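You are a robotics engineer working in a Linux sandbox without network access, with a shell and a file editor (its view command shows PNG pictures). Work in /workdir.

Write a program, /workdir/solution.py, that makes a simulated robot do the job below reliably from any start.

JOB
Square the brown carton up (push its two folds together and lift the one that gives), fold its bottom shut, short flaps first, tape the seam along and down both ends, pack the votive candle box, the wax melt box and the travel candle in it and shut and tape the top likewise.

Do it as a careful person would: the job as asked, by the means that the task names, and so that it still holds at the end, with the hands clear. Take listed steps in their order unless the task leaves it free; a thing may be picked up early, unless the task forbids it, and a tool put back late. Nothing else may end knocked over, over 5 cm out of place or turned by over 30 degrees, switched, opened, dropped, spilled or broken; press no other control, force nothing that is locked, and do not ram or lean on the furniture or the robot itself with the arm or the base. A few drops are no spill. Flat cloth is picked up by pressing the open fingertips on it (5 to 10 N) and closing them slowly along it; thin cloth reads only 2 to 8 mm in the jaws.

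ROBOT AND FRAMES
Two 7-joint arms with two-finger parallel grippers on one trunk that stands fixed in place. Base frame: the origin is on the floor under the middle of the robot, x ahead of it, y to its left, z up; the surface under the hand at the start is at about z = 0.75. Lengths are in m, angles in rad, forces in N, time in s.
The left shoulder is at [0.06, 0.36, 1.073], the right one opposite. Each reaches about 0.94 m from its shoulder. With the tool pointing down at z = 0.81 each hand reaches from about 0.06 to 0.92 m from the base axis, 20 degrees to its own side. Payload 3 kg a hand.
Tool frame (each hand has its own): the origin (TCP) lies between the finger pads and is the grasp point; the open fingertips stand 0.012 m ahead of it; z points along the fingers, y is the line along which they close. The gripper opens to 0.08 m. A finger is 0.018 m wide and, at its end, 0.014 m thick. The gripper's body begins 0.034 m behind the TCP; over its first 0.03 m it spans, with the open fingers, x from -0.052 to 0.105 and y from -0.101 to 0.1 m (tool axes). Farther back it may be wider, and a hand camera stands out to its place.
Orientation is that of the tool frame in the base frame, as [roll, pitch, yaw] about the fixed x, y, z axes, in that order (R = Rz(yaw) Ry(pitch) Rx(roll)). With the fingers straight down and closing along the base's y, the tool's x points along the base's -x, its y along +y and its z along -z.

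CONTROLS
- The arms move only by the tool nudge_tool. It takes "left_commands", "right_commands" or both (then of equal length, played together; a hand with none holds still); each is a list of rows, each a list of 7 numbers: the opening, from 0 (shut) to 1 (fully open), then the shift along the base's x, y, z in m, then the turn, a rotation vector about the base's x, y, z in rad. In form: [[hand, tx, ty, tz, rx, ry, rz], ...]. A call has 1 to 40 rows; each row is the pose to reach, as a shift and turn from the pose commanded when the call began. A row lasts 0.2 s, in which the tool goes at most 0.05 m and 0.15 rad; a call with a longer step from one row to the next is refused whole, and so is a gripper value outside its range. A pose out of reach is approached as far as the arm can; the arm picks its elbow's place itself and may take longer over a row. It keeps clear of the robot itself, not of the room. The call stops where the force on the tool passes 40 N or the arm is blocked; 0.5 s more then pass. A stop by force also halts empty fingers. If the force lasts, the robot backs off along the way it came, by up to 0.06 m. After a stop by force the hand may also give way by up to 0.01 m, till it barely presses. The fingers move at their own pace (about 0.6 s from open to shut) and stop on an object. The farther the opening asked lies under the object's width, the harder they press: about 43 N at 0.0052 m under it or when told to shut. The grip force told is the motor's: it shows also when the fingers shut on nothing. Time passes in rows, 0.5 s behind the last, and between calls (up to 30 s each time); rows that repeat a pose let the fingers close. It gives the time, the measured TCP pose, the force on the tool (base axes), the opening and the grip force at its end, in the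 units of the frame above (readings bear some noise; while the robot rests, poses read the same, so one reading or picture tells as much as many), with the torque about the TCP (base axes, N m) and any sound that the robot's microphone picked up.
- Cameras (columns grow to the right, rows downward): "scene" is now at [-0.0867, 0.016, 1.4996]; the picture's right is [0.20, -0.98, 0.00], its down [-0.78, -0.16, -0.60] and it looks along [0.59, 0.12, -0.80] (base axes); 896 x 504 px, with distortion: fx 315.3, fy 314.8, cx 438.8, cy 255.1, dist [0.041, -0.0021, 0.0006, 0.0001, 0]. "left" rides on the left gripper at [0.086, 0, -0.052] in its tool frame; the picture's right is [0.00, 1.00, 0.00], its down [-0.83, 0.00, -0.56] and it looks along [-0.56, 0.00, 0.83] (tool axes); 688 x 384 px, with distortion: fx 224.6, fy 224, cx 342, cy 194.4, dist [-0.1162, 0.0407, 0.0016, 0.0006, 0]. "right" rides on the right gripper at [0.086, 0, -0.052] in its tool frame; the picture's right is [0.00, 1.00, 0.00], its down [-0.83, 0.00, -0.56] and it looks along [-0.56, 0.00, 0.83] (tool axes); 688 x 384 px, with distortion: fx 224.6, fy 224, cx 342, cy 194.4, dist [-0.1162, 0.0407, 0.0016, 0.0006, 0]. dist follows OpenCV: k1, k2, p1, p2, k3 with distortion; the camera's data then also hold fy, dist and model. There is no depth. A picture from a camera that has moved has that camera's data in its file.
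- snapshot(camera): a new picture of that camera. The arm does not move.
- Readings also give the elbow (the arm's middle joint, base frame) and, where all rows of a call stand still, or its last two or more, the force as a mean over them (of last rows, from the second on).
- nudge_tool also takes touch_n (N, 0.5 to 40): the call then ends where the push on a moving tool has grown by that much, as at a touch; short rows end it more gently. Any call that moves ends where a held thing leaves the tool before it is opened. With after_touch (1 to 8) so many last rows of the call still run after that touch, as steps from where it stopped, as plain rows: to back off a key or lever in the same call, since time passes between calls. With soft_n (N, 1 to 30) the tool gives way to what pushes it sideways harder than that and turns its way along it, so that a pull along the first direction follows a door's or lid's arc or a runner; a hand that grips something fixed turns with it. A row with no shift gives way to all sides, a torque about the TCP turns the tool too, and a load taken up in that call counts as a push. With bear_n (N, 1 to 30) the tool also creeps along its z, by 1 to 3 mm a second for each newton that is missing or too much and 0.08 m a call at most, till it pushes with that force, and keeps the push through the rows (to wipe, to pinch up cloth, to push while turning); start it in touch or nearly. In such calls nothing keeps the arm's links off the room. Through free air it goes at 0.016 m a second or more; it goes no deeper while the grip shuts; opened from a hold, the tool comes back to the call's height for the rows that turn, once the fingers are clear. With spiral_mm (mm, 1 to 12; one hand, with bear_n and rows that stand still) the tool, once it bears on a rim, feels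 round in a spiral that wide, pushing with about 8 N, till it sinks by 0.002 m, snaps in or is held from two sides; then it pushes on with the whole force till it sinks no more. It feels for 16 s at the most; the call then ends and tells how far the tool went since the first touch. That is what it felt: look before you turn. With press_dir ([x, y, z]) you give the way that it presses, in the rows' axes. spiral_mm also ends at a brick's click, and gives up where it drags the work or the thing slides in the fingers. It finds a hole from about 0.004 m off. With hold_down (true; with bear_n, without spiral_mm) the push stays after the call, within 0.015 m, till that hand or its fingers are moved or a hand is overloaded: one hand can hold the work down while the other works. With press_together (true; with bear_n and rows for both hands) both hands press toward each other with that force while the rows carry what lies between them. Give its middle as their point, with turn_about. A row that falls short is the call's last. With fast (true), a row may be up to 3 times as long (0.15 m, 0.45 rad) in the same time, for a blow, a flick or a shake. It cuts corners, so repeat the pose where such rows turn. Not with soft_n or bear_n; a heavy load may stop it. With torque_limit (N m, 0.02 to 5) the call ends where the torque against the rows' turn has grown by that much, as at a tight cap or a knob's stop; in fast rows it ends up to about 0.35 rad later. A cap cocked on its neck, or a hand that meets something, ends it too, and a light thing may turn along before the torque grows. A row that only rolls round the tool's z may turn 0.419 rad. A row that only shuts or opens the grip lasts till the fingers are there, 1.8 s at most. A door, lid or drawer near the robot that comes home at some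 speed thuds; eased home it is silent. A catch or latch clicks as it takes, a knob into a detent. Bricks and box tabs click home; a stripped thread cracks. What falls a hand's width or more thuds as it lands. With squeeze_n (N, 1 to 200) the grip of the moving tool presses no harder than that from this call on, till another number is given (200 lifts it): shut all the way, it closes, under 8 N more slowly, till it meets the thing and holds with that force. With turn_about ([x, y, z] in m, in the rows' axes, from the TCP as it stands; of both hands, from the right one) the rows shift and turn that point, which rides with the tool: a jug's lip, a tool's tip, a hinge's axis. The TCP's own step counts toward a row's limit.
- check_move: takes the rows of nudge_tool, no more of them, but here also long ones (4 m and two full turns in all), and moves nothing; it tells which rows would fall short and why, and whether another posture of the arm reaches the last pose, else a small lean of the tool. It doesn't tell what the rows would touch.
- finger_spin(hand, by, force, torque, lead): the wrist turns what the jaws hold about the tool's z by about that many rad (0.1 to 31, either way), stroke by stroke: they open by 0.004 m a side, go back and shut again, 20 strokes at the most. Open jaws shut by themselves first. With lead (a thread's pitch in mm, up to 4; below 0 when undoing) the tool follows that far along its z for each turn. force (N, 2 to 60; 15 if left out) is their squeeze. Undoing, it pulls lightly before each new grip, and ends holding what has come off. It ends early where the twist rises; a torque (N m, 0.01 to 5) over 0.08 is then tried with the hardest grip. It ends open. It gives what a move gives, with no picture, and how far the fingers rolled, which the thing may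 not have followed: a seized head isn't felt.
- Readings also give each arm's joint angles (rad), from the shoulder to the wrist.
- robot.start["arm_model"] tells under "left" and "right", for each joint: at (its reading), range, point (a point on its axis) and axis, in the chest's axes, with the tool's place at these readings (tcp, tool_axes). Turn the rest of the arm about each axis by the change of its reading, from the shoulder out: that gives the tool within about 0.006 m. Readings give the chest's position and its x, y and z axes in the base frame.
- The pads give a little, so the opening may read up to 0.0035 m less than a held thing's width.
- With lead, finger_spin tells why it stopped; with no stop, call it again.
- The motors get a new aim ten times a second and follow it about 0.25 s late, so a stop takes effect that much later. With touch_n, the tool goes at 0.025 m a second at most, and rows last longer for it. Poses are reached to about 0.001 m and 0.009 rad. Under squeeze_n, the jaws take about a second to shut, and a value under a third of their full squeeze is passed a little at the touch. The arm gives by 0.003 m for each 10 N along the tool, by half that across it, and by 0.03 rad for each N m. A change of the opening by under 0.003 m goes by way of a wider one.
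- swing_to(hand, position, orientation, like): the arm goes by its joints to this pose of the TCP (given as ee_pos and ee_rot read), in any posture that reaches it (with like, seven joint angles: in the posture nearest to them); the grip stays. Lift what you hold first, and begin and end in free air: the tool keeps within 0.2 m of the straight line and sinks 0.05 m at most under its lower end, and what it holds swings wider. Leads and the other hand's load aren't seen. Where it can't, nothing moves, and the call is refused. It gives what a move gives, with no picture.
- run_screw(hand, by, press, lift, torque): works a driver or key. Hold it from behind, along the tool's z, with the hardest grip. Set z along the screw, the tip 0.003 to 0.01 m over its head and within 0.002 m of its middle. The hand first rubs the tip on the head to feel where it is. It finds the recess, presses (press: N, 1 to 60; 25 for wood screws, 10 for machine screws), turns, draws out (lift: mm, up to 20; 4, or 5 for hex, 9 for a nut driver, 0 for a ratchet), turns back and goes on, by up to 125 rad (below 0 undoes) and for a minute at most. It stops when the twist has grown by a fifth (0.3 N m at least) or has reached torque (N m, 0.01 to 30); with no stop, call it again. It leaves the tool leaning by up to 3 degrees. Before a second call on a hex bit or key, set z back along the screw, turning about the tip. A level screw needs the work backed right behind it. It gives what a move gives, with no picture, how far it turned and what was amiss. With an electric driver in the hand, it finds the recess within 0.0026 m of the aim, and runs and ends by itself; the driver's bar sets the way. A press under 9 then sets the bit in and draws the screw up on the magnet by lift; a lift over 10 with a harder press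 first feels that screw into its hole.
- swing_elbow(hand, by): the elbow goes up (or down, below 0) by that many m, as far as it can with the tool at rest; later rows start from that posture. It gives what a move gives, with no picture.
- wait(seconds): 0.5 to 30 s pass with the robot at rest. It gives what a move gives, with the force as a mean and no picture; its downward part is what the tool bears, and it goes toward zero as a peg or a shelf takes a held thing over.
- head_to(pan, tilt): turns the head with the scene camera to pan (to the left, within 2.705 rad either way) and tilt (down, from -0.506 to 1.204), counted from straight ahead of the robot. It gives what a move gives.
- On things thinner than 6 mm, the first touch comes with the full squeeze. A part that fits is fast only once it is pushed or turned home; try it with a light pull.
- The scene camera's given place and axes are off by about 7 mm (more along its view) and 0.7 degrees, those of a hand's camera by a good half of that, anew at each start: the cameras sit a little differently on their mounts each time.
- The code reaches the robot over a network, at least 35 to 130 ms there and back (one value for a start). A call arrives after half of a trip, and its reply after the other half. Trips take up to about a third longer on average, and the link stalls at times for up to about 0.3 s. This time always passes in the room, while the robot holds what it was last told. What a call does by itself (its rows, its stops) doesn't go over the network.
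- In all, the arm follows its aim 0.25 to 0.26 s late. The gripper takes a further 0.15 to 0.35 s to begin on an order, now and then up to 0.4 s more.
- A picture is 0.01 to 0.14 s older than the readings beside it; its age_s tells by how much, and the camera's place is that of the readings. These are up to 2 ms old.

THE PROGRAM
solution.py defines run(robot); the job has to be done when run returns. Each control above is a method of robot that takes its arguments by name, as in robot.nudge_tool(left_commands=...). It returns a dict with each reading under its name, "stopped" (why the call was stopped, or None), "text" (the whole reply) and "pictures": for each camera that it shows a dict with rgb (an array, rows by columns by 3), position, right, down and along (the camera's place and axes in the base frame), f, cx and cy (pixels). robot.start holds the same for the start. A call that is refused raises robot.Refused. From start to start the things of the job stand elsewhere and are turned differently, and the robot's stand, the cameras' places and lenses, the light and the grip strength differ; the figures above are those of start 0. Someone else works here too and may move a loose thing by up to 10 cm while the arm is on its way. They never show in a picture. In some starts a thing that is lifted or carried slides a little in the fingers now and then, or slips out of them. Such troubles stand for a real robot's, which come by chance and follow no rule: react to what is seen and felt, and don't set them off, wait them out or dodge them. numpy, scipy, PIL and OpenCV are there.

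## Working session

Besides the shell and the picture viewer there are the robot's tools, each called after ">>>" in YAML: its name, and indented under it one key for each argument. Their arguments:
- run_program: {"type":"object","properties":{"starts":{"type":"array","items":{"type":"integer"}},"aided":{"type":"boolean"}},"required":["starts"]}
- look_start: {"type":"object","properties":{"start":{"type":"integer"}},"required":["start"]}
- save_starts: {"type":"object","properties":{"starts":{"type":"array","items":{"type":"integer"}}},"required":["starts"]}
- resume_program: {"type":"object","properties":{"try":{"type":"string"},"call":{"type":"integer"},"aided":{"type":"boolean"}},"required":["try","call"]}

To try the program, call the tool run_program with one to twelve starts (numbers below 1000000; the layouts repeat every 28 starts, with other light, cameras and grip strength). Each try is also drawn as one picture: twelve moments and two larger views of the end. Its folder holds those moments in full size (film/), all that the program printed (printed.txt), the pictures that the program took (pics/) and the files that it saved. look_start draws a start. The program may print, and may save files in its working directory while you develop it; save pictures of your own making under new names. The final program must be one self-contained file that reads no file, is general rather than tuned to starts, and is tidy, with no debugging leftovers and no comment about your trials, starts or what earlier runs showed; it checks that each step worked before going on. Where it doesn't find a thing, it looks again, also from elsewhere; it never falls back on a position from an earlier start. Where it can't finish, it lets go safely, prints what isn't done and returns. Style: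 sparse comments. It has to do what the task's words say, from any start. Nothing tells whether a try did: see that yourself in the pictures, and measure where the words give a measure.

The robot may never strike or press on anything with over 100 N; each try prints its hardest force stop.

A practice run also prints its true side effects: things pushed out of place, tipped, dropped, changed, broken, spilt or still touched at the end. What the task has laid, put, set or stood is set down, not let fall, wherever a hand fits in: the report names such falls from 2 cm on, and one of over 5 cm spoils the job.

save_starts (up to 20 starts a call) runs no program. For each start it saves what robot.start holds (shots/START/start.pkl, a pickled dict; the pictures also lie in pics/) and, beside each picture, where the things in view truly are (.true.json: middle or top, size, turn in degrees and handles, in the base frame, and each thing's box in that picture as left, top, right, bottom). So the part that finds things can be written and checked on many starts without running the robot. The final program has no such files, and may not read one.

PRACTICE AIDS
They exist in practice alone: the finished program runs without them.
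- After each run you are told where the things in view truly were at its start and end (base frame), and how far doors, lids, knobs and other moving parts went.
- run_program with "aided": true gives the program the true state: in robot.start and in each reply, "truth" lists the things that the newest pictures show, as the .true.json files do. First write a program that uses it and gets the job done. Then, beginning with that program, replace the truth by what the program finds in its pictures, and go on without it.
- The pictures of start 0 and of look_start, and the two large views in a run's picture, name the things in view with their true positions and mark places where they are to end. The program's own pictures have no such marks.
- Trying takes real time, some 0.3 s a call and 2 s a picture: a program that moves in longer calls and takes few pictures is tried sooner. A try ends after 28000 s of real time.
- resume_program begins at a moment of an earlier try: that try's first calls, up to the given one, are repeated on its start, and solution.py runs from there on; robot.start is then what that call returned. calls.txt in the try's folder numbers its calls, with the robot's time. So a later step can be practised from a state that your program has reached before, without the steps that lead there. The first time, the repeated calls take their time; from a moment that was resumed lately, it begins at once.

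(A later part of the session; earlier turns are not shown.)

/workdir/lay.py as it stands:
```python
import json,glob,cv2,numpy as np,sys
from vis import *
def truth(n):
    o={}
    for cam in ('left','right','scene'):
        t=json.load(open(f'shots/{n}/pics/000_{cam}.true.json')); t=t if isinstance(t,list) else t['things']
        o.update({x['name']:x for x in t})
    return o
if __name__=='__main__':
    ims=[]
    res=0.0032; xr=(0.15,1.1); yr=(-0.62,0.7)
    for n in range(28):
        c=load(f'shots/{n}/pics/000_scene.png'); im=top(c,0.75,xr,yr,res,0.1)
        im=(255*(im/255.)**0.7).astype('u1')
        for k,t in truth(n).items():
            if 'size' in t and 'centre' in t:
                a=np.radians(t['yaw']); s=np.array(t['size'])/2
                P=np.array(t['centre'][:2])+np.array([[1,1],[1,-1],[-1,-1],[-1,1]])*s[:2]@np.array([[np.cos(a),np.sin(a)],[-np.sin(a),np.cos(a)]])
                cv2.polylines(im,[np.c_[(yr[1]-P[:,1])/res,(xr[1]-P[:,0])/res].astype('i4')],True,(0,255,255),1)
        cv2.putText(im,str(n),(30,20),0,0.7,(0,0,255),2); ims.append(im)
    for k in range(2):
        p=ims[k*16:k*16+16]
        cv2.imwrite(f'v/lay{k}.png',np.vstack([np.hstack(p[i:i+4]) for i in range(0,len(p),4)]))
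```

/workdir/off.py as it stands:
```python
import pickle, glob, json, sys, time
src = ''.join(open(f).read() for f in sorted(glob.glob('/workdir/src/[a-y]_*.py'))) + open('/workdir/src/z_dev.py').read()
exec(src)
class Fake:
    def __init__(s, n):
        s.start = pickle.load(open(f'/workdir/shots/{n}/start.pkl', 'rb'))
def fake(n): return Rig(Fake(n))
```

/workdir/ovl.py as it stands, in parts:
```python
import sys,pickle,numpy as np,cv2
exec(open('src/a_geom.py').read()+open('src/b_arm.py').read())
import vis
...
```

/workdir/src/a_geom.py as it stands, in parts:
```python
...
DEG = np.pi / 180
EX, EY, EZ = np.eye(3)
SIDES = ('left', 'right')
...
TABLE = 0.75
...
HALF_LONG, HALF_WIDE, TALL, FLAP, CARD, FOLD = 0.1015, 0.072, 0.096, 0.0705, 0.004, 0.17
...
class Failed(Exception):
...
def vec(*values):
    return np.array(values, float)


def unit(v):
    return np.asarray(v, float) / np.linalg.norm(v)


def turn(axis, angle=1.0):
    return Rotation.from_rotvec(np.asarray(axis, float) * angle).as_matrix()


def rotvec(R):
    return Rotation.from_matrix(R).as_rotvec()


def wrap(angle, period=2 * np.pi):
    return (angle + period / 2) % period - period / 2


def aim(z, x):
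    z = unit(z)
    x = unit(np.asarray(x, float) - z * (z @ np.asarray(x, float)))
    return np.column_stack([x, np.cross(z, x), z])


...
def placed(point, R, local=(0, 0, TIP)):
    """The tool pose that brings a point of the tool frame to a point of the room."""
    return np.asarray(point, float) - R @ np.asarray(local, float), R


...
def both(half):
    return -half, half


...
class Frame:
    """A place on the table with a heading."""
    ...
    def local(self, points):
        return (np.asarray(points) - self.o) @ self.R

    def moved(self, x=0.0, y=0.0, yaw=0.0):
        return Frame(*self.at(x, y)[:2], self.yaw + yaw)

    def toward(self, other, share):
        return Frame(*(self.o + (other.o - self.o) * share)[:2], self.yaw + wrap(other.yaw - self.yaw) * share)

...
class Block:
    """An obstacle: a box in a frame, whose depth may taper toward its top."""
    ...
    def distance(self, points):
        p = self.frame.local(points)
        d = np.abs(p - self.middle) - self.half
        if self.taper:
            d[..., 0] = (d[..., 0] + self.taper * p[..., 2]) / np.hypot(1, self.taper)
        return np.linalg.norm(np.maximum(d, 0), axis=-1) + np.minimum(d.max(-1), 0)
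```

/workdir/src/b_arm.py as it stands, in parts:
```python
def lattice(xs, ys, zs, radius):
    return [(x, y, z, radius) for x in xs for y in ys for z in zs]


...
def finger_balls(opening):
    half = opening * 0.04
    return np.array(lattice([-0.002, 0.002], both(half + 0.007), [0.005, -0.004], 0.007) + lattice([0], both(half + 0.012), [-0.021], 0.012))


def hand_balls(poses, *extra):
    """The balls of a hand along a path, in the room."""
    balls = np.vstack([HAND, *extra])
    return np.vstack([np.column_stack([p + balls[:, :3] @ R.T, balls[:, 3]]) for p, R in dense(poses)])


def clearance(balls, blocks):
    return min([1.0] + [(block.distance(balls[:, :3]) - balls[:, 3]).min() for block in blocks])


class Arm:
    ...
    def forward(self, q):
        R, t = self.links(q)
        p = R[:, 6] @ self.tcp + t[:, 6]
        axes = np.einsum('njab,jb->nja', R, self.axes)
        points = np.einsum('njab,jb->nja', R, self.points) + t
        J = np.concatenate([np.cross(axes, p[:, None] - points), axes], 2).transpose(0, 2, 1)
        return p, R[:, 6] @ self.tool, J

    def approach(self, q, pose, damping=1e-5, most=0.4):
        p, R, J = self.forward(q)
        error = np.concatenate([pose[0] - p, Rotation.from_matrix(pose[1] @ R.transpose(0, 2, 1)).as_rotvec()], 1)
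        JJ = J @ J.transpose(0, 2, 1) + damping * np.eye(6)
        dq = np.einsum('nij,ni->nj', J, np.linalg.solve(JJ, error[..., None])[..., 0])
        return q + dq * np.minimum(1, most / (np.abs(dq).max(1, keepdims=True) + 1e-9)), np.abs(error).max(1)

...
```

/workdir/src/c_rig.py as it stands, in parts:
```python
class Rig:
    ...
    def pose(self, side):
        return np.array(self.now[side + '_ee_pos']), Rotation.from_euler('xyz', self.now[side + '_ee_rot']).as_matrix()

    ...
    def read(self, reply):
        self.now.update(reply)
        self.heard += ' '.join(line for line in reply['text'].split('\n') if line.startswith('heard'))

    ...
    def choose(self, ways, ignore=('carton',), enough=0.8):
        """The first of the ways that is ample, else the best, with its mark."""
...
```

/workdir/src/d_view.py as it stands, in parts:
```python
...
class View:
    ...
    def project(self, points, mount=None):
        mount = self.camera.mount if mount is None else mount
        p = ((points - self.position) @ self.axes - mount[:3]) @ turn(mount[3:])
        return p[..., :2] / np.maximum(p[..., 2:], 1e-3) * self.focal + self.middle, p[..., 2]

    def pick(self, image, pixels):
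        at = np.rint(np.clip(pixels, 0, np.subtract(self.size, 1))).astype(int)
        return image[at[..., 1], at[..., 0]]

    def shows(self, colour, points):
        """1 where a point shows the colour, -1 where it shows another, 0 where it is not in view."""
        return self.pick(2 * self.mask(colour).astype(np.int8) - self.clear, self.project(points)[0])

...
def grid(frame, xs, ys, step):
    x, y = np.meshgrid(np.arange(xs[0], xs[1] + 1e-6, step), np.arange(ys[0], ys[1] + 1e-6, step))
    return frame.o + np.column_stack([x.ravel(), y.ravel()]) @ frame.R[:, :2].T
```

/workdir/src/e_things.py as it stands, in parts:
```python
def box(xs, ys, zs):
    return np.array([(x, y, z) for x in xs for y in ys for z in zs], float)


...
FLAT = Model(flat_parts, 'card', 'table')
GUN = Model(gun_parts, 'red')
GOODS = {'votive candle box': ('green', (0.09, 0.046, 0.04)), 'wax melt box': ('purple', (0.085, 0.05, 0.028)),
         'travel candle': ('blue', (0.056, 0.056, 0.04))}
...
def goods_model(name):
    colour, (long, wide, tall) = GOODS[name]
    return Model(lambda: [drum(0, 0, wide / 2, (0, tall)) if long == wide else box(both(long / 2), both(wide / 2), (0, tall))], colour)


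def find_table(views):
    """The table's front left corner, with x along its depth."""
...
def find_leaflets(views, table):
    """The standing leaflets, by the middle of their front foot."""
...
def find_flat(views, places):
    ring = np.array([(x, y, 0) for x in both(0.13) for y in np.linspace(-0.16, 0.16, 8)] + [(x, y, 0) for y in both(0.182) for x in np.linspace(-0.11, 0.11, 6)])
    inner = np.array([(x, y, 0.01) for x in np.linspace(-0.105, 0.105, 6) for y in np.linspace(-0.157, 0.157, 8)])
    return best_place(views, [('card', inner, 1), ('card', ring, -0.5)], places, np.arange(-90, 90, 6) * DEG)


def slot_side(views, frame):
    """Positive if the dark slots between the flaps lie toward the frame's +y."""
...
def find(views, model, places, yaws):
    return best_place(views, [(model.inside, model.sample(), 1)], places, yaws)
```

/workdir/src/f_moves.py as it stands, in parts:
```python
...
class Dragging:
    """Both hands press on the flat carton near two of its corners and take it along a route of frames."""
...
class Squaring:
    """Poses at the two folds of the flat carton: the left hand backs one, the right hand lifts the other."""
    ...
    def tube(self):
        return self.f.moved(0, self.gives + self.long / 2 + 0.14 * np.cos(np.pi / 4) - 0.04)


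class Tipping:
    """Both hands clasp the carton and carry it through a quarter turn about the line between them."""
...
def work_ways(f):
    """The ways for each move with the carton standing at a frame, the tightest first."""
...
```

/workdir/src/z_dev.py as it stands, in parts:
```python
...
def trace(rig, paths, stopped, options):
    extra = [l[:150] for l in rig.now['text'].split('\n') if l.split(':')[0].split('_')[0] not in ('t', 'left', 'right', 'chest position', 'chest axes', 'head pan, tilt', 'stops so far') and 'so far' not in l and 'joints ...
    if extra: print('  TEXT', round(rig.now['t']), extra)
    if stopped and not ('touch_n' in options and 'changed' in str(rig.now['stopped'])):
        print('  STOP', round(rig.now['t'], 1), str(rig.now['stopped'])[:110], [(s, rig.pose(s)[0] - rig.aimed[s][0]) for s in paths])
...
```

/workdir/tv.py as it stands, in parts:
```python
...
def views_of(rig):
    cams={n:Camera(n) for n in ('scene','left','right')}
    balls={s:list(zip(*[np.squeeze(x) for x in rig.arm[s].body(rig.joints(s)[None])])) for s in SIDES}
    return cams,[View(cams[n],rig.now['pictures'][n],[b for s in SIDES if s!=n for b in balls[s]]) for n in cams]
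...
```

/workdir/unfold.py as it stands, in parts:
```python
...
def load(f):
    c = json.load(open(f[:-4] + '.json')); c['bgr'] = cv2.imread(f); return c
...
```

```bash
cd /workdir; cat >> src/e_things.py <<'E'


def find_clutter(views, table, known):
    """Blocks over the parts of the table that something covers which is none of the known parts."""
    step, xs, ys = 0.01, (0.02, 0.68), (-1.5, -0.03)
    cells = grid(table, xs, ys, step)
    free, covered = np.zeros(len(cells), bool), np.zeros(len(cells), bool)
    for view in views:
        explained = np.zeros(view.size[::-1], np.uint8)
        for part in known:
            at, depth = view.project(part)
            if depth.min() > 0.015:
                cv2.fillConvexPoly(explained, cv2.convexHull(np.rint(at).astype(np.int32)), 1)
        seen = view.shows('table', cells)
        free |= seen > 0
        covered |= (seen < 0) & (view.pick(cv2.dilate(explained, np.ones((11, 11))), view.project(cells)[0]) == 0)
    taken = (covered & ~free).reshape(-1, int(round((xs[1] - xs[0]) / step)) + 1)
    labels = ndimage.label(ndimage.binary_opening(taken, np.ones((4, 4))))[0]
    return [Block(table, xs[0] + step * vec(cols.start - 1, cols.stop), ys[0] + step * vec(rows.start - 1, rows.stop), (0, 0.12))
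            for rows, cols in ndimage.find_objects(labels)]


def blocks_of(name, frame):
    if name in GOODS:
        long, wide, tall = GOODS[name][1]
        return [Block(frame, both(long / 2), both(wide / 2), (0, tall))]
    if name == 'tape gun':
        return [Block(frame, (-0.12, 0.03), (-0.012, 0.03), (0, 0.045)), Block(frame, (0.018, 0.126), (-0.027, 0.081), (0, 0.056)),
                Block(frame, (0.02, 0.188), (-0.045, 0), (0, 0.058))]
    if name == 'leaflet':
        return [Block(frame, (0, 0.193), both(0.21), (0, 0.265), 0.364)]
    return [Block(frame, (-1, 1), (0, 1), (-1, 2)), Block(frame, (-1, 1), (-0.07, 1), (0.21, 0.26)), Block(frame, (0.7, 2), (-3, 1), (-1, 2))]


def corners_of(block):
    low, high = block.middle - block.half, block.middle + block.half
    corners = box(*zip(low, high))
    corners[:, 0] -= np.sign(corners[:, 0] - block.middle[0]) * block.taper * corners[:, 2]
    return block.frame.o + corners @ block.frame.R.T
E
cat > cache.py <<'E'
from off import *
from tv import views_of
from lay import truth
for n in map(int,sys.argv[1:]):
    rig=fake(n); cams,V=views_of(rig)
    table=find_table(V); L=find_leaflets(V,table); places=grid(table,(0.02,0.68),(-1.4,-0.03),0.015)
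    models=[FLAT,GUN]; frames=[find_flat(V,places)[0],find(V,GUN,places,np.arange(0,360,12)*DEG)[0]]
    for name in GOODS:
        m=goods_model(name); models.append(m); frames.append(find(V,m,places,np.arange(0,180,20 if 'box' in name else 180)*DEG)[0])
    F=Fit(V,models,frames,list(cams.values()),(16,10,6,4)); f=F.frame
    if slot_side(V,f)<0: f=f.moved(yaw=np.pi)
    at={k:Frame(*s) for k,s in zip(['tape gun',*GOODS],F.states[1:])}
    if n==22: at['travel candle']=Frame(*truth(n)['travel candle']['centre'][:2],0)
    known=[corners_of(b) for k,fr in at.items() for b in blocks_of(k,fr)]+[corners_of(b) for l in L for b in blocks_of('leaflet',l)]+FLAT.placed([*f.o[:2],f.yaw])
    cl=find_clutter(V,table,known)
    P=lambda f:(*f.o[:2],f.yaw)
    pickle.dump(dict(table=P(table),L=[P(l) for l in L],flat=P(f),at={k:P(v) for k,v in at.items()},clutter=[((b.middle-b.half)[:2],(b.middle+b.half)[:2]) for b in cl]),open(f'shots/{n}/scene.pkl','wb'))
    print(n,table,f,len(L),[(corners_of(b)[:,:2].min(0).round(2).tolist(),corners_of(b)[:,:2].max(0).round(2).tolist()) for b in cl],flush=True)
E
export OMP_NUM_THREADS=1 OPENBLAS_NUM_THREADS=1
python3 cache.py $(seq 0 13) > /tmp/a.txt & python3 cache.py $(seq 14 27) > /tmp/b.txt; wait; cat /tmp/a.txt /tmp/b.txt
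```

```text
0 (0.2554, 0.6076, -0.5) (0.5144, 0.0330, -14.1) 2 [([0.48, -0.77], [0.61, -0.55]), ([0.36, -0.54], [0.57, -0.43])]
1 (0.3000, 0.6409, -0.5) (0.4629, 0.1029, -17.1) 2 [([0.53, -0.82], [0.66, -0.51]), ([0.37, -0.72], [0.46, -0.53]), ([0.41, -0.49], [0.61, -0.39])]
2 (0.3449, 0.6386, 0.5) (0.4823, 0.0526, 14.0) 2 [([0.58, -0.73], [0.71, -0.51]), ([0.43, -0.72], [0.51, -0.52]), ([0.46, -0.48], [0.66, -0.38])]
3 (0.8463, 0.1353, -45.5) (0.6134, -0.3098, -59.2) 1 [([0.18, -0.61], [0.31, -0.47]), ([1.1, -0.46], [1.3, -0.26])]
4 (0.4600, 0.6385, -0.5) (0.6638, 0.2149, 97.6) 2 [([0.68, -0.8], [0.82, -0.5]), ([0.53, -0.62], [0.61, -0.52]), ([0.56, -0.48], [0.77, -0.38])]
5 (0.2429, 0.6371, 1.0) (0.4746, 0.1606, -22.2) 2 [([0.64, -0.61], [0.72, -0.41]), ([0.49, -0.57], [0.58, -0.5]), ([0.37, -0.48], [0.55, -0.38])]
6 (0.2980, 0.6000, 0.0) (0.5418, 0.0831, -39.4) 2 [([0.53, -0.65], [0.63, -0.56]), ([0.41, -0.53], [0.61, -0.43])]
7 (0.3506, 0.5988, 0.5) (0.4836, 0.0853, 4.8) 2 [([0.58, -0.82], [0.72, -0.56]), ([0.42, -0.77], [0.51, -0.57]), ([0.46, -0.53], [0.67, -0.43])]
8 (0.4537, 0.6461, -0.5) (0.6438, 0.1233, -30.6) 2 [([0.52, -0.65], [0.61, -0.52]), ([0.55, -0.49], [0.75, -0.38])]
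9 (0.2530, 0.5946, 0.0) (0.4394, 0.0890, 0.4) 2 [([0.48, -0.65], [0.58, -0.56]), ([0.36, -0.54], [0.55, -0.44])]
10 (0.2480, 0.7350, 0.0) (0.4695, 0.2071, 0.9) 2 [([0.48, -0.62], [0.59, -0.4]), ([0.33, -0.56], [0.41, -0.42]), ([0.36, -0.37], [0.56, -0.28]), ([0.26, 0.51], [0.34, 0.61])]
11 (0.2852, 0.7641, -1.0) (0.4186, 0.2286, 12.6) 2 [([0.32, -0.57], [0.4, -0.42]), ([0.48, -0.51], [0.57, -0.41]), ([0.63, -0.51], [0.71, -0.38]), ([0.36, -0.38], [0.55, -0.29])]
12 (0.2580, 0.6400, 0.0) (0.5275, 0.1422, -25.5) 2 [([0.48, -0.62], [0.57, -0.51]), ([0.33, -0.57], [0.39, -0.52]), ([0.36, -0.49], [0.55, -0.38])]
13 (0.8404, 0.0575, -44.5) (0.5896, -0.3646, -31.8) 1 [([0.22, -0.65], [0.32, -0.54])]
14 (0.3530, 0.6450, 0.0) (0.5609, 0.1520, 17.9) 2 [([0.58, -0.66], [0.69, -0.5]), ([0.42, -0.64], [0.51, -0.51]), ([0.46, -0.48], [0.66, -0.38])]
15 (0.2941, 0.5918, -0.5) (0.5085, 0.0595, -10.8) 2 [([0.52, -0.62], [0.61, -0.56]), ([0.4, -0.54], [0.61, -0.44])]
16 (0.3580, 0.6000, 0.0) (0.5198, 0.0870, -15.1) 1 [([0.75, -0.75], [1.02, -0.47]), ([0.46, -0.62], [0.51, -0.57]), ([0.47, -0.53], [0.66, -0.43])]
17 (0.2943, 0.5839, 0.5) (0.5072, 0.0937, 85.2) 2 [([0.53, -0.71], [0.65, -0.56]), ([0.4, -0.54], [0.61, -0.43])]
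18 (0.2530, 0.6950, 0.0) (0.4739, 0.2564, 107.4) 2 [([0.63, -0.57], [0.71, -0.4]), ([0.44, -0.43], [0.55, -0.33]), ([0.87, -0.26], [0.94, -0.17])]
19 (0.4480, 0.6500, 0.0) (0.6376, 0.1354, 0.5) 2 [([0.84, -0.73], [0.99, -0.43]), ([0.71, -0.56], [0.76, -0.51]), ([0.56, -0.49], [0.77, -0.39])]
20 (0.2967, 0.6942, 0.5) (0.5497, 0.2121, 34.9) 2 [([0.38, -0.63], [0.47, -0.46]), ([0.54, -0.6], [0.65, -0.45]), ([0.42, -0.43], [0.62, -0.33])]
21 (0.3530, 0.6400, 0.0) (0.6257, 0.2377, -17.7) 2 [([0.58, -0.72], [0.7, -0.51]), ([0.46, -0.5], [0.67, -0.39])]
22 (0.8690, 0.1437, -46.0) (0.6644, -0.3986, -30.1) 2 [([0.14, -0.67], [0.32, -0.49]), ([1.08, -0.57], [1.16, -0.49])]
23 (0.3030, 0.7436, 0.0) (0.4444, 0.1975, -8.2) 2 [([0.54, -0.52], [0.62, -0.41]), ([0.41, -0.38], [0.6, -0.29])]
24 (0.3497, 0.6456, -0.5) (0.6549, 0.1328, 9.1) 3 [([0.58, -0.73], [0.69, -0.51]), ([0.42, -0.65], [0.5, -0.52]), ([0.45, -0.49], [0.66, -0.38])]
25 (0.3432, 0.6536, 0.5) (0.5340, 0.1196, -3.0) 2 [([0.57, -0.74], [0.71, -0.5]), ([0.41, -0.72], [0.51, -0.52]), ([0.45, -0.49], [0.66, -0.38])]
26 (0.3530, 0.6436, -1.0) (0.6091, 0.1252, 7.8) 2 [([0.59, -0.69], [0.7, -0.51]), ([0.46, -0.48], [0.68, -0.38])]
27 (0.2430, 0.6400, 0.0) (0.4044, 0.1449, -34.0) 2 [([0.48, -0.73], [0.59, -0.51]), ([0.32, -0.64], [0.4, -0.52]), ([0.35, -0.48], [0.55, -0.39])]
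```

```bash
cd /workdir; cat > src/g_site.py <<'E'

HOME = Frame(0, 0, 0)
STANDING = np.array([(0.105 * np.cos(a), 0.105 * np.sin(a), TABLE + z, 0.028) for a in np.arange(20) * np.pi / 10 for z in (0.03, 0.1)]
                    + lattice(both(0.04), both(0.04), [TABLE + 0.03], 0.04))
LYING = np.array(lattice(np.linspace(-0.1085, 0.1085, 12), np.linspace(-0.16, 0.16, 17), [TABLE + 0.005], 0.01))


def swept(ways):
    return np.vstack([hand_balls(way.poses, finger_balls(way.opening), *way.load) for way in ways])


def thinned(balls):
    balls = balls[balls[:, 2] - balls[:, 3] < TABLE + 0.28]
    balls = balls[np.argsort(balls[:, 2] - balls[:, 3])]
    return balls[np.unique(np.round(balls / [0.02, 0.02, 0.03, 0.01]), axis=0, return_index=True)[1]]


def carried(balls, frames):
    """Balls given about HOME, moved to each of the frames."""
    return np.vstack([np.column_stack([f.o + HOME.local(balls[:, :3]) @ f.R.T, balls[:, 3]]) for f in frames])


def gaps_at(balls, frames, blocks):
    at = carried(balls, frames).reshape(len(frames), -1, 4)
    gaps = np.ones(len(frames))
    for block in blocks:
        near = block.distance(np.array([f.o + EZ * 0.05 for f in frames])) < 0.42
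        gaps[near] = np.minimum(gaps[near], (block.distance(at[near, :, :3]) - balls[:, 3]).min(1))
    return gaps


def route_through(*frames):
    route = [frames[0]]
    for a, b in zip(frames, frames[1:]):
        n = int(max(np.linalg.norm(b.o - a.o) / 0.015, abs(wrap(b.yaw - a.yaw)) / 0.08)) + 1
        route += [a.toward(b, (k + 1) / n) for k in range(n)]
    return route


class Planner:
    """Finds places for the carton where both arms can work on it, and tells which goods are in the way there."""

    def __init__(self, rig, table):
        self.rig, self.table = rig, table
        self.ignore = ('carton', *GOODS)

    def fixed(self):
        return [block for name, blocks in self.rig.room.items() if name not in self.ignore for block in blocks]

    def inside(self, point):
        return self.table.local(point)[..., 0]

    def hindering(self, balls):
        return [name for name in GOODS if clearance(balls, self.rig.room.get(name, [])) < 0.003]

    def cheapest(self, frames, costs, cloud, moves_at, movable):
        """Tries frames in the order of their cost; gives the best one and the balls that its moves sweep."""
        costs = costs + 40 * np.maximum(0, 0.003 - gaps_at(cloud, frames, self.fixed()))
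        costs = costs + sum(0.25 * (gaps_at(cloud, frames, self.rig.room[name]) < 0.003) for name in movable)
        spots, best = np.array([[*f.o[:2] / 0.035, f.yaw / (9 * DEG)] for f in frames]), (np.inf, None, None)
        for tried in range(40):
            k = np.argmin(costs)
            if costs[k] > min(best[0] - 0.1, 9):
                break
            worst, chosen, moves = 0.8, [], moves_at(frames[k])
            for ways in moves or []:
                mark, way = self.rig.choose(ways, self.ignore)
                worst, chosen = min(worst, mark), chosen + [way]
                if worst < 0.05 or costs[k] + 2.5 * (0.8 - worst) > best[0]:
                    break
            else:
                if moves:
                    best = costs[k] + 2.5 * (0.8 - worst), frames[k], swept(chosen)
            note_site(frames[k], costs[k], worst, chosen, self.rig)  # DEV
            costs += (np.clip(0.8 - worst, 0.1, 1) if moves else 0.5) * np.exp(-((spots - spots[k]) ** 2).sum(1))
            costs[k] = np.inf
        if best[1] is None:
            raise Failed('there is no room on the table to work on the carton')
        return best[1:]

    def work_site(self):
        places = grid(HOME, (0.36, 0.68), (-0.44, 0.3), 0.015)
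        places = places[(self.inside(places) > 0.08) & (self.inside(places) < 0.33)]
        places = places[np.hypot(places[:, 0], np.abs(places[:, 1]) + 0.3) < 0.92]
        frames = [Frame(x, y, yaw * DEG) for x, y, _ in places for yaw in np.interp(y, [-0.35, -0.1], [20, 3]) + np.array([-6, 0, 6])]
        costs = np.array([0.25 * (((f.o[0] - 0.5) / 0.1) ** 2 + (np.clip(f.o[1] - 0.04, -0.2, 1) / 0.15) ** 2)
                          + 10 * max(0, 0.125 - self.inside(f.o)) for f in frames]) + np.tile([0.05, 0, 0.05], len(places))
        cloud = thinned(np.vstack([swept([ways[0] for ways in work_ways(HOME)]), STANDING]))
        site, balls = self.cheapest(frames, costs, cloud, work_ways, GOODS)
        return site, np.vstack([balls, carried(STANDING, [site])])

    def drag_route(self, start, end):
        """The shortest route with one bend along which the flat carton meets nothing that has to stay."""
        rim, fixed = LYING[(np.abs(LYING[:, :2]) > [0.1, 0.155]).any(1)], self.fixed()
        least = min(0.004, clearance(carried(rim, [start]), fixed) - 0.002)
        middle = start.toward(end, 0.5)
        bends = [Frame(*p[:2], start.toward(end, share).yaw) for p in grid(middle, both(0.12), both(0.12), 0.02) for share in (0.5, 0.15, 0.85)]
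        bends = [bend for bend, gap in zip(bends, gaps_at(rim, bends, fixed)) if gap > least and self.inside(bend.o) > 0.1]
        for bend in sorted(bends, key=lambda b: np.linalg.norm(b.o - middle.o) + 0.03 * abs(wrap(b.yaw - middle.yaw)))[:80]:
            route = route_through(start, bend, end)
            if gaps_at(rim, route, fixed).min() > least:
                return route

    def squaring_site(self, flat, site, moved):
        def moves_at(f):
            squaring = Squaring(f)
            moves = [squaring.ways(side) for side in SIDES] + [Tipping('tube', squaring.tube(), site).ways(side) for side in SIDES]
            if f is flat:
                return moves
            route = self.drag_route(flat, f)
            return route and moves + [Dragging(route).ways(side) for side in SIDES]

        places = grid(site, both(0.12), both(0.15), 0.015)
        frames = [flat] + [Frame(x, y, yaw * DEG) for x, y, _ in places for yaw in range(-32, 25, 8)]
        frames = [f for f in frames if self.inside(f.at(0, 0.05)) > 0.075 and self.inside(f.at(0, FOLD)) > 0.02 and abs(wrap(f.yaw)) < 0.7]
        costs = np.array([0.3 * (f is not flat) + np.linalg.norm(f.o - flat.o) + 0.1 * abs(wrap(f.yaw - flat.yaw)) + 0.6 * wrap(f.yaw) ** 2
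                          + 2 * np.linalg.norm(f.at(0, 0.03) - site.o) + 6 * max(0, 0.13 - self.inside(f.o)) for f in frames])
        squaring = Squaring(HOME)
        clasps = [way._replace(poses=way.poses[:6]) for side in SIDES for way in Tipping('tube', squaring.tube(), squaring.tube()).ways(side)[:1]]
        cloud = thinned(np.vstack([swept(squaring.ways('left') + squaring.ways('right') + clasps), LYING]))
        f, balls = self.cheapest(frames, costs, cloud, moves_at, [name for name in GOODS if name not in moved])
        route = [flat] if f is flat else self.drag_route(flat, f)
        return route, np.vstack([balls, carried(LYING, route[1:] or [flat])[:len(LYING) * (len(route) - 1)]])
E
cat >> src/z_dev.py <<'E'
VERBOSE = False
def note_site(f, cost, worst, chosen, rig):
    if VERBOSE: print(f'    {f} cost {cost:.2f} worst {worst:.2f} n {len(chosen)}', chosen[-1].side if chosen else '')
E
cat > t4.py <<'E'
import off
from off import *
def scene(n):
    rig=fake(n); d=pickle.load(open(f'shots/{n}/scene.pkl','rb')); table=Frame(*d['table'])
    rig.room={'walls':blocks_of('walls',table),'leaflets':[b for l in d['L'] for b in blocks_of('leaflet',Frame(*l))],
      'clutter':[Block(table,(a[0]-.01,b[0]+.01),(a[1]-.01,b[1]+.01),(0,0.12)) for a,b in d['clutter'] if 0.1<a[0]<0.5 and b[1]<-0.8 and b[1]>-1.2]}
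    at={k:Frame(*v) for k,v in d['at'].items()}
    rig.room.update({k:blocks_of(k,v) for k,v in at.items()})
    return rig,table,Frame(*d['flat']),at
if __name__=='__main__':
  off.VERBOSE=sys.argv[1]=='v'
  for n in map(int,sys.argv[2:]):
    rig,table,flat,at=scene(n); P=Planner(rig,table); t=time.time()
    try:
        site,balls=P.work_site(); h=P.hindering(balls); t1=time.time()
        marks=[rig.choose(w,P.ignore)[0] for w in work_ways(site)]; t2=time.time()
        print(n,'site',site,f'{min(marks):.2f}@{np.argmin(marks)}',[k[0] for k in h],f'{t1-t:.0f}s',end=' ')
        route,b2=P.squaring_site(flat,site,h)
        print('flat',flat,'->',route[-1] if len(route)>1 else 'stay',[k[0] for k in P.hindering(b2) if k not in h],f'{time.time()-t2:.0f}s',flush=True)
    except Failed as e: print(n,e,f'{time.time()-t:.0f}s',flush=True)
E
export OMP_NUM_THREADS=1 OPENBLAS_NUM_THREADS=1
timeout 560 python3 t4.py q $(seq 0 13) > /tmp/a.txt 2>&1 & timeout 560 python3 t4.py q $(seq 14 27) > /tmp/b.txt 2>&1; wait; cat /tmp/a.txt /tmp/b.txt
```

```text
0 site (0.4500, 0.0850, -3.0) 0.52@0 [] 73s flat (0.5144, 0.0330, -14.1) -> (0.4634, 0.0543, 24.0) [] 43s
1 site (0.5100, 0.1000, 3.0) 0.84@3 [] 27s flat (0.4629, 0.1029, -17.1) -> stay [] 9s
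2 site (0.4950, 0.0700, 3.0) 1.00@2 [] 19s flat (0.4823, 0.0526, 14.0) -> (0.4800, 0.0692, 8.0) ['v'] 8s
3 site (0.4800, -0.3650, 26.0) 0.42@0 [] 47s flat (0.6134, -0.3098, -59.2) -> (0.5402, -0.3857, 8.0) ['v'] 43s
4 site (0.5850, 0.0850, 3.0) 1.12@3 [] 10s 4 there is no room on the table to work on the carton 73s
5 site (0.4650, 0.1300, 3.0) 0.79@2 [] 28s flat (0.4746, 0.1606, -22.2) -> (0.4508, 0.1142, -16.0) [] 12s
6 site (0.5100, 0.0850, 3.0) 0.93@3 [] 20s flat (0.5418, 0.0831, -39.4) -> stay [] 8s
7 site (0.4950, 0.1000, 3.0) 0.88@2 [] 19s flat (0.4836, 0.0853, 4.8) -> stay [] 5s
8 site (0.5700, 0.0550, 3.0) 0.93@5 [] 9s flat (0.6438, 0.1233, -30.6) -> (0.6276, 0.1031, -8.0) [] 11s
9 site (0.4500, 0.1000, -3.0) 0.67@1 [] 29s flat (0.4394, 0.0890, 0.4) -> (0.4484, 0.0700, -16.0) [] 9s
14 site (0.4800, 0.0700, 3.0) 0.86@1 [] 24s flat (0.5609, 0.1520, 17.9) -> (0.5060, 0.1465, 0.0) ['w'] 10s
15 site (0.4950, 0.0400, 3.0) 0.75@0 [] 23s flat (0.5085, 0.0595, -10.8) -> (0.4485, 0.0676, -8.0) [] 11s
16 site (0.4950, 0.0400, 3.0) 0.76@1 [] 20s flat (0.5198, 0.0870, -15.1) -> stay [] 8s
17 site (0.4650, 0.1000, 3.0) 0.72@0 [] 29s flat (0.5072, 0.0937, 85.2) -> (0.4918, 0.1615, 0.0) ['v', 'w'] 128s
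18 site (0.4500, 0.1750, 3.0) 0.67@6 [] 28s flat (0.4739, 0.2564, 107.4) -> (0.4437, 0.2948, -32.0) ['w', 't'] 120s
19 site (0.5700, 0.0550, 3.0) 0.95@5 [] 11s flat (0.6376, 0.1354, 0.5) -> (0.5834, 0.0857, -0.0) [] 6s
20 site (0.4800, 0.0850, 3.0) 0.83@2 [] 16s flat (0.5497, 0.2121, 34.9) -> stay [] 6s
21 site (0.4950, 0.0700, 3.0) 0.84@1 [] 15s flat (0.6257, 0.2377, -17.7) -> (0.5084, 0.1007, -0.0) ['w'] 6s
```

```bash
cd /workdir; python3 - <<'E'
p='src/a_geom.py'; s=open(p).read()
s=s.replace('''    return Rotation.from_rotvec(np.asarray(axis, float) * angle).as_matrix()''','''    return cv2.Rodrigues(np.asarray(axis, float) * angle)[0]''')
s=s.replace('''    return Rotation.from_matrix(R).as_rotvec()''','''    sine = (R[..., [2, 0, 1], [1, 2, 0]] - R[..., [1, 2, 0], [2, 0, 1]]) / 2
    size, cosine = np.linalg.norm(sine, axis=-1), (np.trace(R, axis1=-2, axis2=-1) - 1) / 2
    if R.ndim == 2 and cosine < -0.99:
        return Rotation.from_matrix(R).as_rotvec()
    return sine * (np.arctan2(size, cosine) / (size + 1e-12))[..., None]''')
s=s.replace('''    x = unit(np.asarray(x, float) - z * (z @ np.asarray(x, float)))
    return np.column_stack([x, np.cross(z, x), z])''','''    x = unit(x - z * (z @ x))
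    return np.column_stack([x, cross(z, x), z])''')
s=s.replace('''def turn(''','''def cross(a, b):
    return a[..., [1, 2, 0]] * b[..., [2, 0, 1]] - a[..., [2, 0, 1]] * b[..., [1, 2, 0]]


def turn(''',1)
open(p,'w').write(s)
p='src/b_arm.py'; s=open(p).read()
s=s.replace("Rotation.from_matrix(pose[1] @ R.transpose(0, 2, 1)).as_rotvec()","rotvec(pose[1] @ R.transpose(0, 2, 1))")
s=s.replace("np.cross(axes, p[:, None] - points)","cross(axes, p[:, None] - points)")
open(p,'w').write(s)
E
export OMP_NUM_THREADS=1 OPENBLAS_NUM_THREADS=1
python3 -m cProfile -s tottime t4.py q 7 | head -24 | cut -c1-130
```

```text
7 site (0.4950, 0.1000, 3.0) 0.88@2 [] 18s flat (0.4836, 0.0853, 4.8) -> stay [] 5s
         2170473 function calls (2151922 primitive calls) in 26.241 seconds

   Ordered by: internal time

   ncalls  tottime  percall  cumtime  percall filename:lineno(function)
    26874    6.111    0.000    6.111    0.000 {method 'reduce' of 'numpy.ufunc' objects}
     1358    4.162    0.003   13.537    0.010 <string>:138(distance)
    29071    3.168    0.000    3.174    0.000 <string>:114(local)
    48706    2.135    0.000    2.135    0.000 {built-in method numpy._core._multiarray_umath.c_einsum}
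    25762    1.467    0.000    3.176    0.000 _linalg.py:2623(norm)
     4884    1.277    0.000    2.234    0.000 <string>:198(links)
        8    1.100    0.137   15.436    1.930 <string>:1046(gaps_at)
       10    0.751    0.075    2.909    0.291 <string>:1041(carried)
     4752    0.594    0.000    5.288    0.001 <string>:216(approach)
      415    0.579    0.001    0.598    0.001 shape_base.py:220(vstack)
    24524    0.550    0.000    0.599    0.000 _shape_base_impl.py:628(column_stack)
     4752    0.426    0.000    0.545    0.000 _linalg.py:382(solve)
     4817    0.324    0.000    3.748    0.001 <string>:208(forward)
     8582    0.297    0.000    0.514    0.000 <string>:46(rotvec)
     9321    0.292    0.000    0.292    0.000 <string>:38(cross)
       66    0.227    0.003    0.229    0.003 _linalg.py:1689(svd)
    24212    0.199    0.000    0.199    0.000 {Rodrigues}
     4020    0.128    0.000    0.819    0.000 <string>:869(pose)
```

```bash
cd /workdir; python3 - <<'E'
p='src/a_geom.py'; s=open(p).read()
a=s.index("        p = self.frame.local(points)")
s=s[:a]+'''        p = self.frame.local(points.reshape(-1, 3))
        x, y, z = (np.abs(p[:, k] - self.middle[k]) - self.half[k] for k in range(3))
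        if self.taper:
            x = (x + self.taper * p[:, 2]) / np.hypot(1, self.taper)
        outside = np.sqrt(np.maximum(x, 0) ** 2 + np.maximum(y, 0) ** 2 + np.maximum(z, 0) ** 2)
        return (outside + np.minimum(np.maximum(np.maximum(x, y), z), 0)).reshape(points.shape[:-1])
'''
open(p,'w').write(s)
p='src/g_site.py'; s=open(p).read()
a=s.index("def carried("); b=s.index("def route_through")
s=s[:a]+'''def carried(balls, frames):
    """Balls given about HOME, moved to each of the frames."""
    return np.vstack([np.column_stack([f.o + HOME.local(balls[:, :3]) @ f.R.T, balls[:, 3]]) for f in frames])


def gaps_at(balls, frames, blocks):
    """The clearance of balls given about HOME, if it is under 0.01, at each of the frames."""
    origins, turns, gaps = np.array([f.o for f in frames]), np.array([f.R.T for f in frames]), np.full(len(frames), 0.01)
    for block in blocks:
        low = balls[balls[:, 2] - balls[:, 3] - TABLE < block.middle[2] + block.half[2] + 0.01]
        near = block.distance(origins + EZ * block.middle[2]) < np.hypot(*low[:, :2].T).max(initial=0) + 0.07
        at = origins[near, None] + HOME.local(low[:, :3]) @ turns[near]
        gaps[near] = np.minimum(gaps[near], (block.distance(at) - low[:, 3]).min(1, initial=1))
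    return gaps


'''+s[b:]
open(p,'w').write(s)
E
export OMP_NUM_THREADS=1 OPENBLAS_NUM_THREADS=1
timeout 560 python3 t4.py v 10 4 > /tmp/a.txt 2>&1 & timeout 560 python3 t4.py q 11 12 13 22 23 24 25 26 27 > /tmp/b.txt 2>&1; wait; awk 'NR%2==1 || /site|room/' /tmp/a.txt | cut -c1-120; cat /tmp/b.txt
```

```text
    (0.3900, 0.0850, -3.0) cost 0.40 worst -0.06 n 2 right
    (0.3750, 0.0850, 9.0) cost 0.59 worst -0.19 n 3 left
    (0.3900, 0.2050, -3.0) cost 0.80 worst -0.17 n 1 right
    (0.3750, 0.1300, 9.0) cost 1.03 worst -0.66 n 3 left
    (0.3750, 0.2200, 9.0) cost 1.24 worst -0.23 n 3 left
    (0.3750, 0.2950, -3.0) cost 1.40 worst -0.50 n 1 right
    (0.3600, 0.0550, 9.0) cost 1.49 worst 0.04 n 1 right
    (0.3900, 0.2500, -3.0) cost 1.71 worst -0.29 n 1 right
    (0.4050, 0.0550, 9.0) cost 1.78 worst -9.00 n 1 right
    (0.4050, 0.1150, -3.0) cost 1.82 worst -0.18 n 1 right
    (0.4200, 0.1750, -3.0) cost 2.08 worst -9.00 n 1 right
    (0.3600, 0.2500, 9.0) cost 2.18 worst -0.05 n 3 left
    (0.4500, 0.1600, 9.0) cost 2.30 worst -9.00 n 1 right
    (0.3600, 0.1750, 9.0) cost 2.34 worst -0.76 n 3 left
    (0.4350, 0.2350, 9.0) cost 2.39 worst -9.00 n 1 right
    (0.4650, -0.0350, 9.0) cost 2.45 worst -9.00 n 1 right
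    (0.5550, -0.0500, 9.0) cost 2.52 worst -9.00 n 1 right
    (0.4050, 0.2950, -3.0) cost 2.56 worst -9.00 n 1 right
    (0.4800, -0.0950, -3.0) cost 2.60 worst -0.53 n 1 right
    (0.3600, 0.1600, -3.0) cost 2.65 worst -0.38 n 1 right
10 there is no room on the table to work on the carton 30s
4 site (0.5850, 0.0850, 3.0) 1.12@3 [] 4s     (0.5968, 0.1457, 0.0) cost 0.75 worst -9.00 n 6 right
    (0.5826, 0.1299, -24.0) cost 0.90 worst -9.00 n 6 right
    (0.6686, 0.2095, 8.0) cost 1.07 worst -9.00 n 2 right
    (0.6528, 0.2237, -8.0) cost 1.18 worst -9.00 n 2 right
    (0.6268, 0.1473, -8.0) cost 1.21 worst 0.80 n 0 
    (0.6079, 0.2214, -24.0) cost 1.28 worst 0.04 n 2 right
    (0.7009, 0.1662, 0.0) cost 1.29 worst -9.00 n 2 right
    (0.6828, 0.2253, -24.0) cost 1.33 worst -9.00 n 2 right
    (0.5866, 0.0550, 0.0) cost 1.37 worst 0.80 n 0 
    (0.5511, 0.1583, -32.0) cost 1.40 worst -9.00 n 6 right
    (0.5866, 0.0550, 16.0) cost 1.42 worst 0.80 n 0 
    (0.5866, 0.0550, -16.0) cost 1.49 worst 0.80 n 0 
    (0.7001, 0.1812, 24.0) cost 1.50 worst -9.00 n 2 right
    (0.6970, 0.2411, 8.0) cost 1.52 worst -9.00 n 2 right
    (0.6394, 0.1930, -32.0) cost 1.53 worst -0.13 n 2 right
    (0.6757, 0.0747, 24.0) cost 1.56 worst 0.80 n 0 
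    (0.6867, 0.1504, -16.0) cost 1.57 worst 0.80 n 0 
    (0.6449, 0.0881, -8.0) cost 1.60 worst 0.80 n 0 
    (0.5889, 0.0101, -8.0) cost 1.62 worst 0.80 n 0 
    (0.5913, -0.0348, 8.0) cost 1.65 worst 0.80 n 0 
4 there is no room on the table to work on the carton 72s
11 site (0.4950, 0.1150, 3.0) 0.82@3 [] 5s flat (0.4186, 0.2286, 12.6) -> (0.4627, 0.1584, -0.0) [] 5s
12 site (0.4800, 0.0850, 3.0) 0.85@6 [] 5s flat (0.5275, 0.1422, -25.5) -> (0.5194, 0.1922, -8.0) [] 8s
13 site (0.5550, -0.3500, 26.0) 0.43@14 [] 45s 13 there is no room on the table to work on the carton 66s
22 site (0.5850, -0.3050, 16.9) 0.43@3 [] 45s flat (0.6644, -0.3986, -30.1) -> (0.5993, -0.3006, -8.0) ['v', 'w'] 14s
23 site (0.4950, 0.0850, 3.0) 0.95@2 [] 6s flat (0.4444, 0.1975, -8.2) -> (0.5037, 0.2056, 8.0) [] 18s
24 site (0.4950, 0.0700, 3.0) 0.84@1 [] 5s flat (0.6549, 0.1328, 9.1) -> stay ['v'] 5s
25 site (0.4800, 0.0850, 3.0) 0.85@6 [] 10s flat (0.5340, 0.1196, -3.0) -> stay [] 2s
26 site (0.4950, 0.0700, 3.0) 0.90@1 [] 5s flat (0.6091, 0.1252, 7.8) -> (0.4926, 0.1149, -8.0) [] 6s
27 there is no room on the table to work on the carton 31s
```

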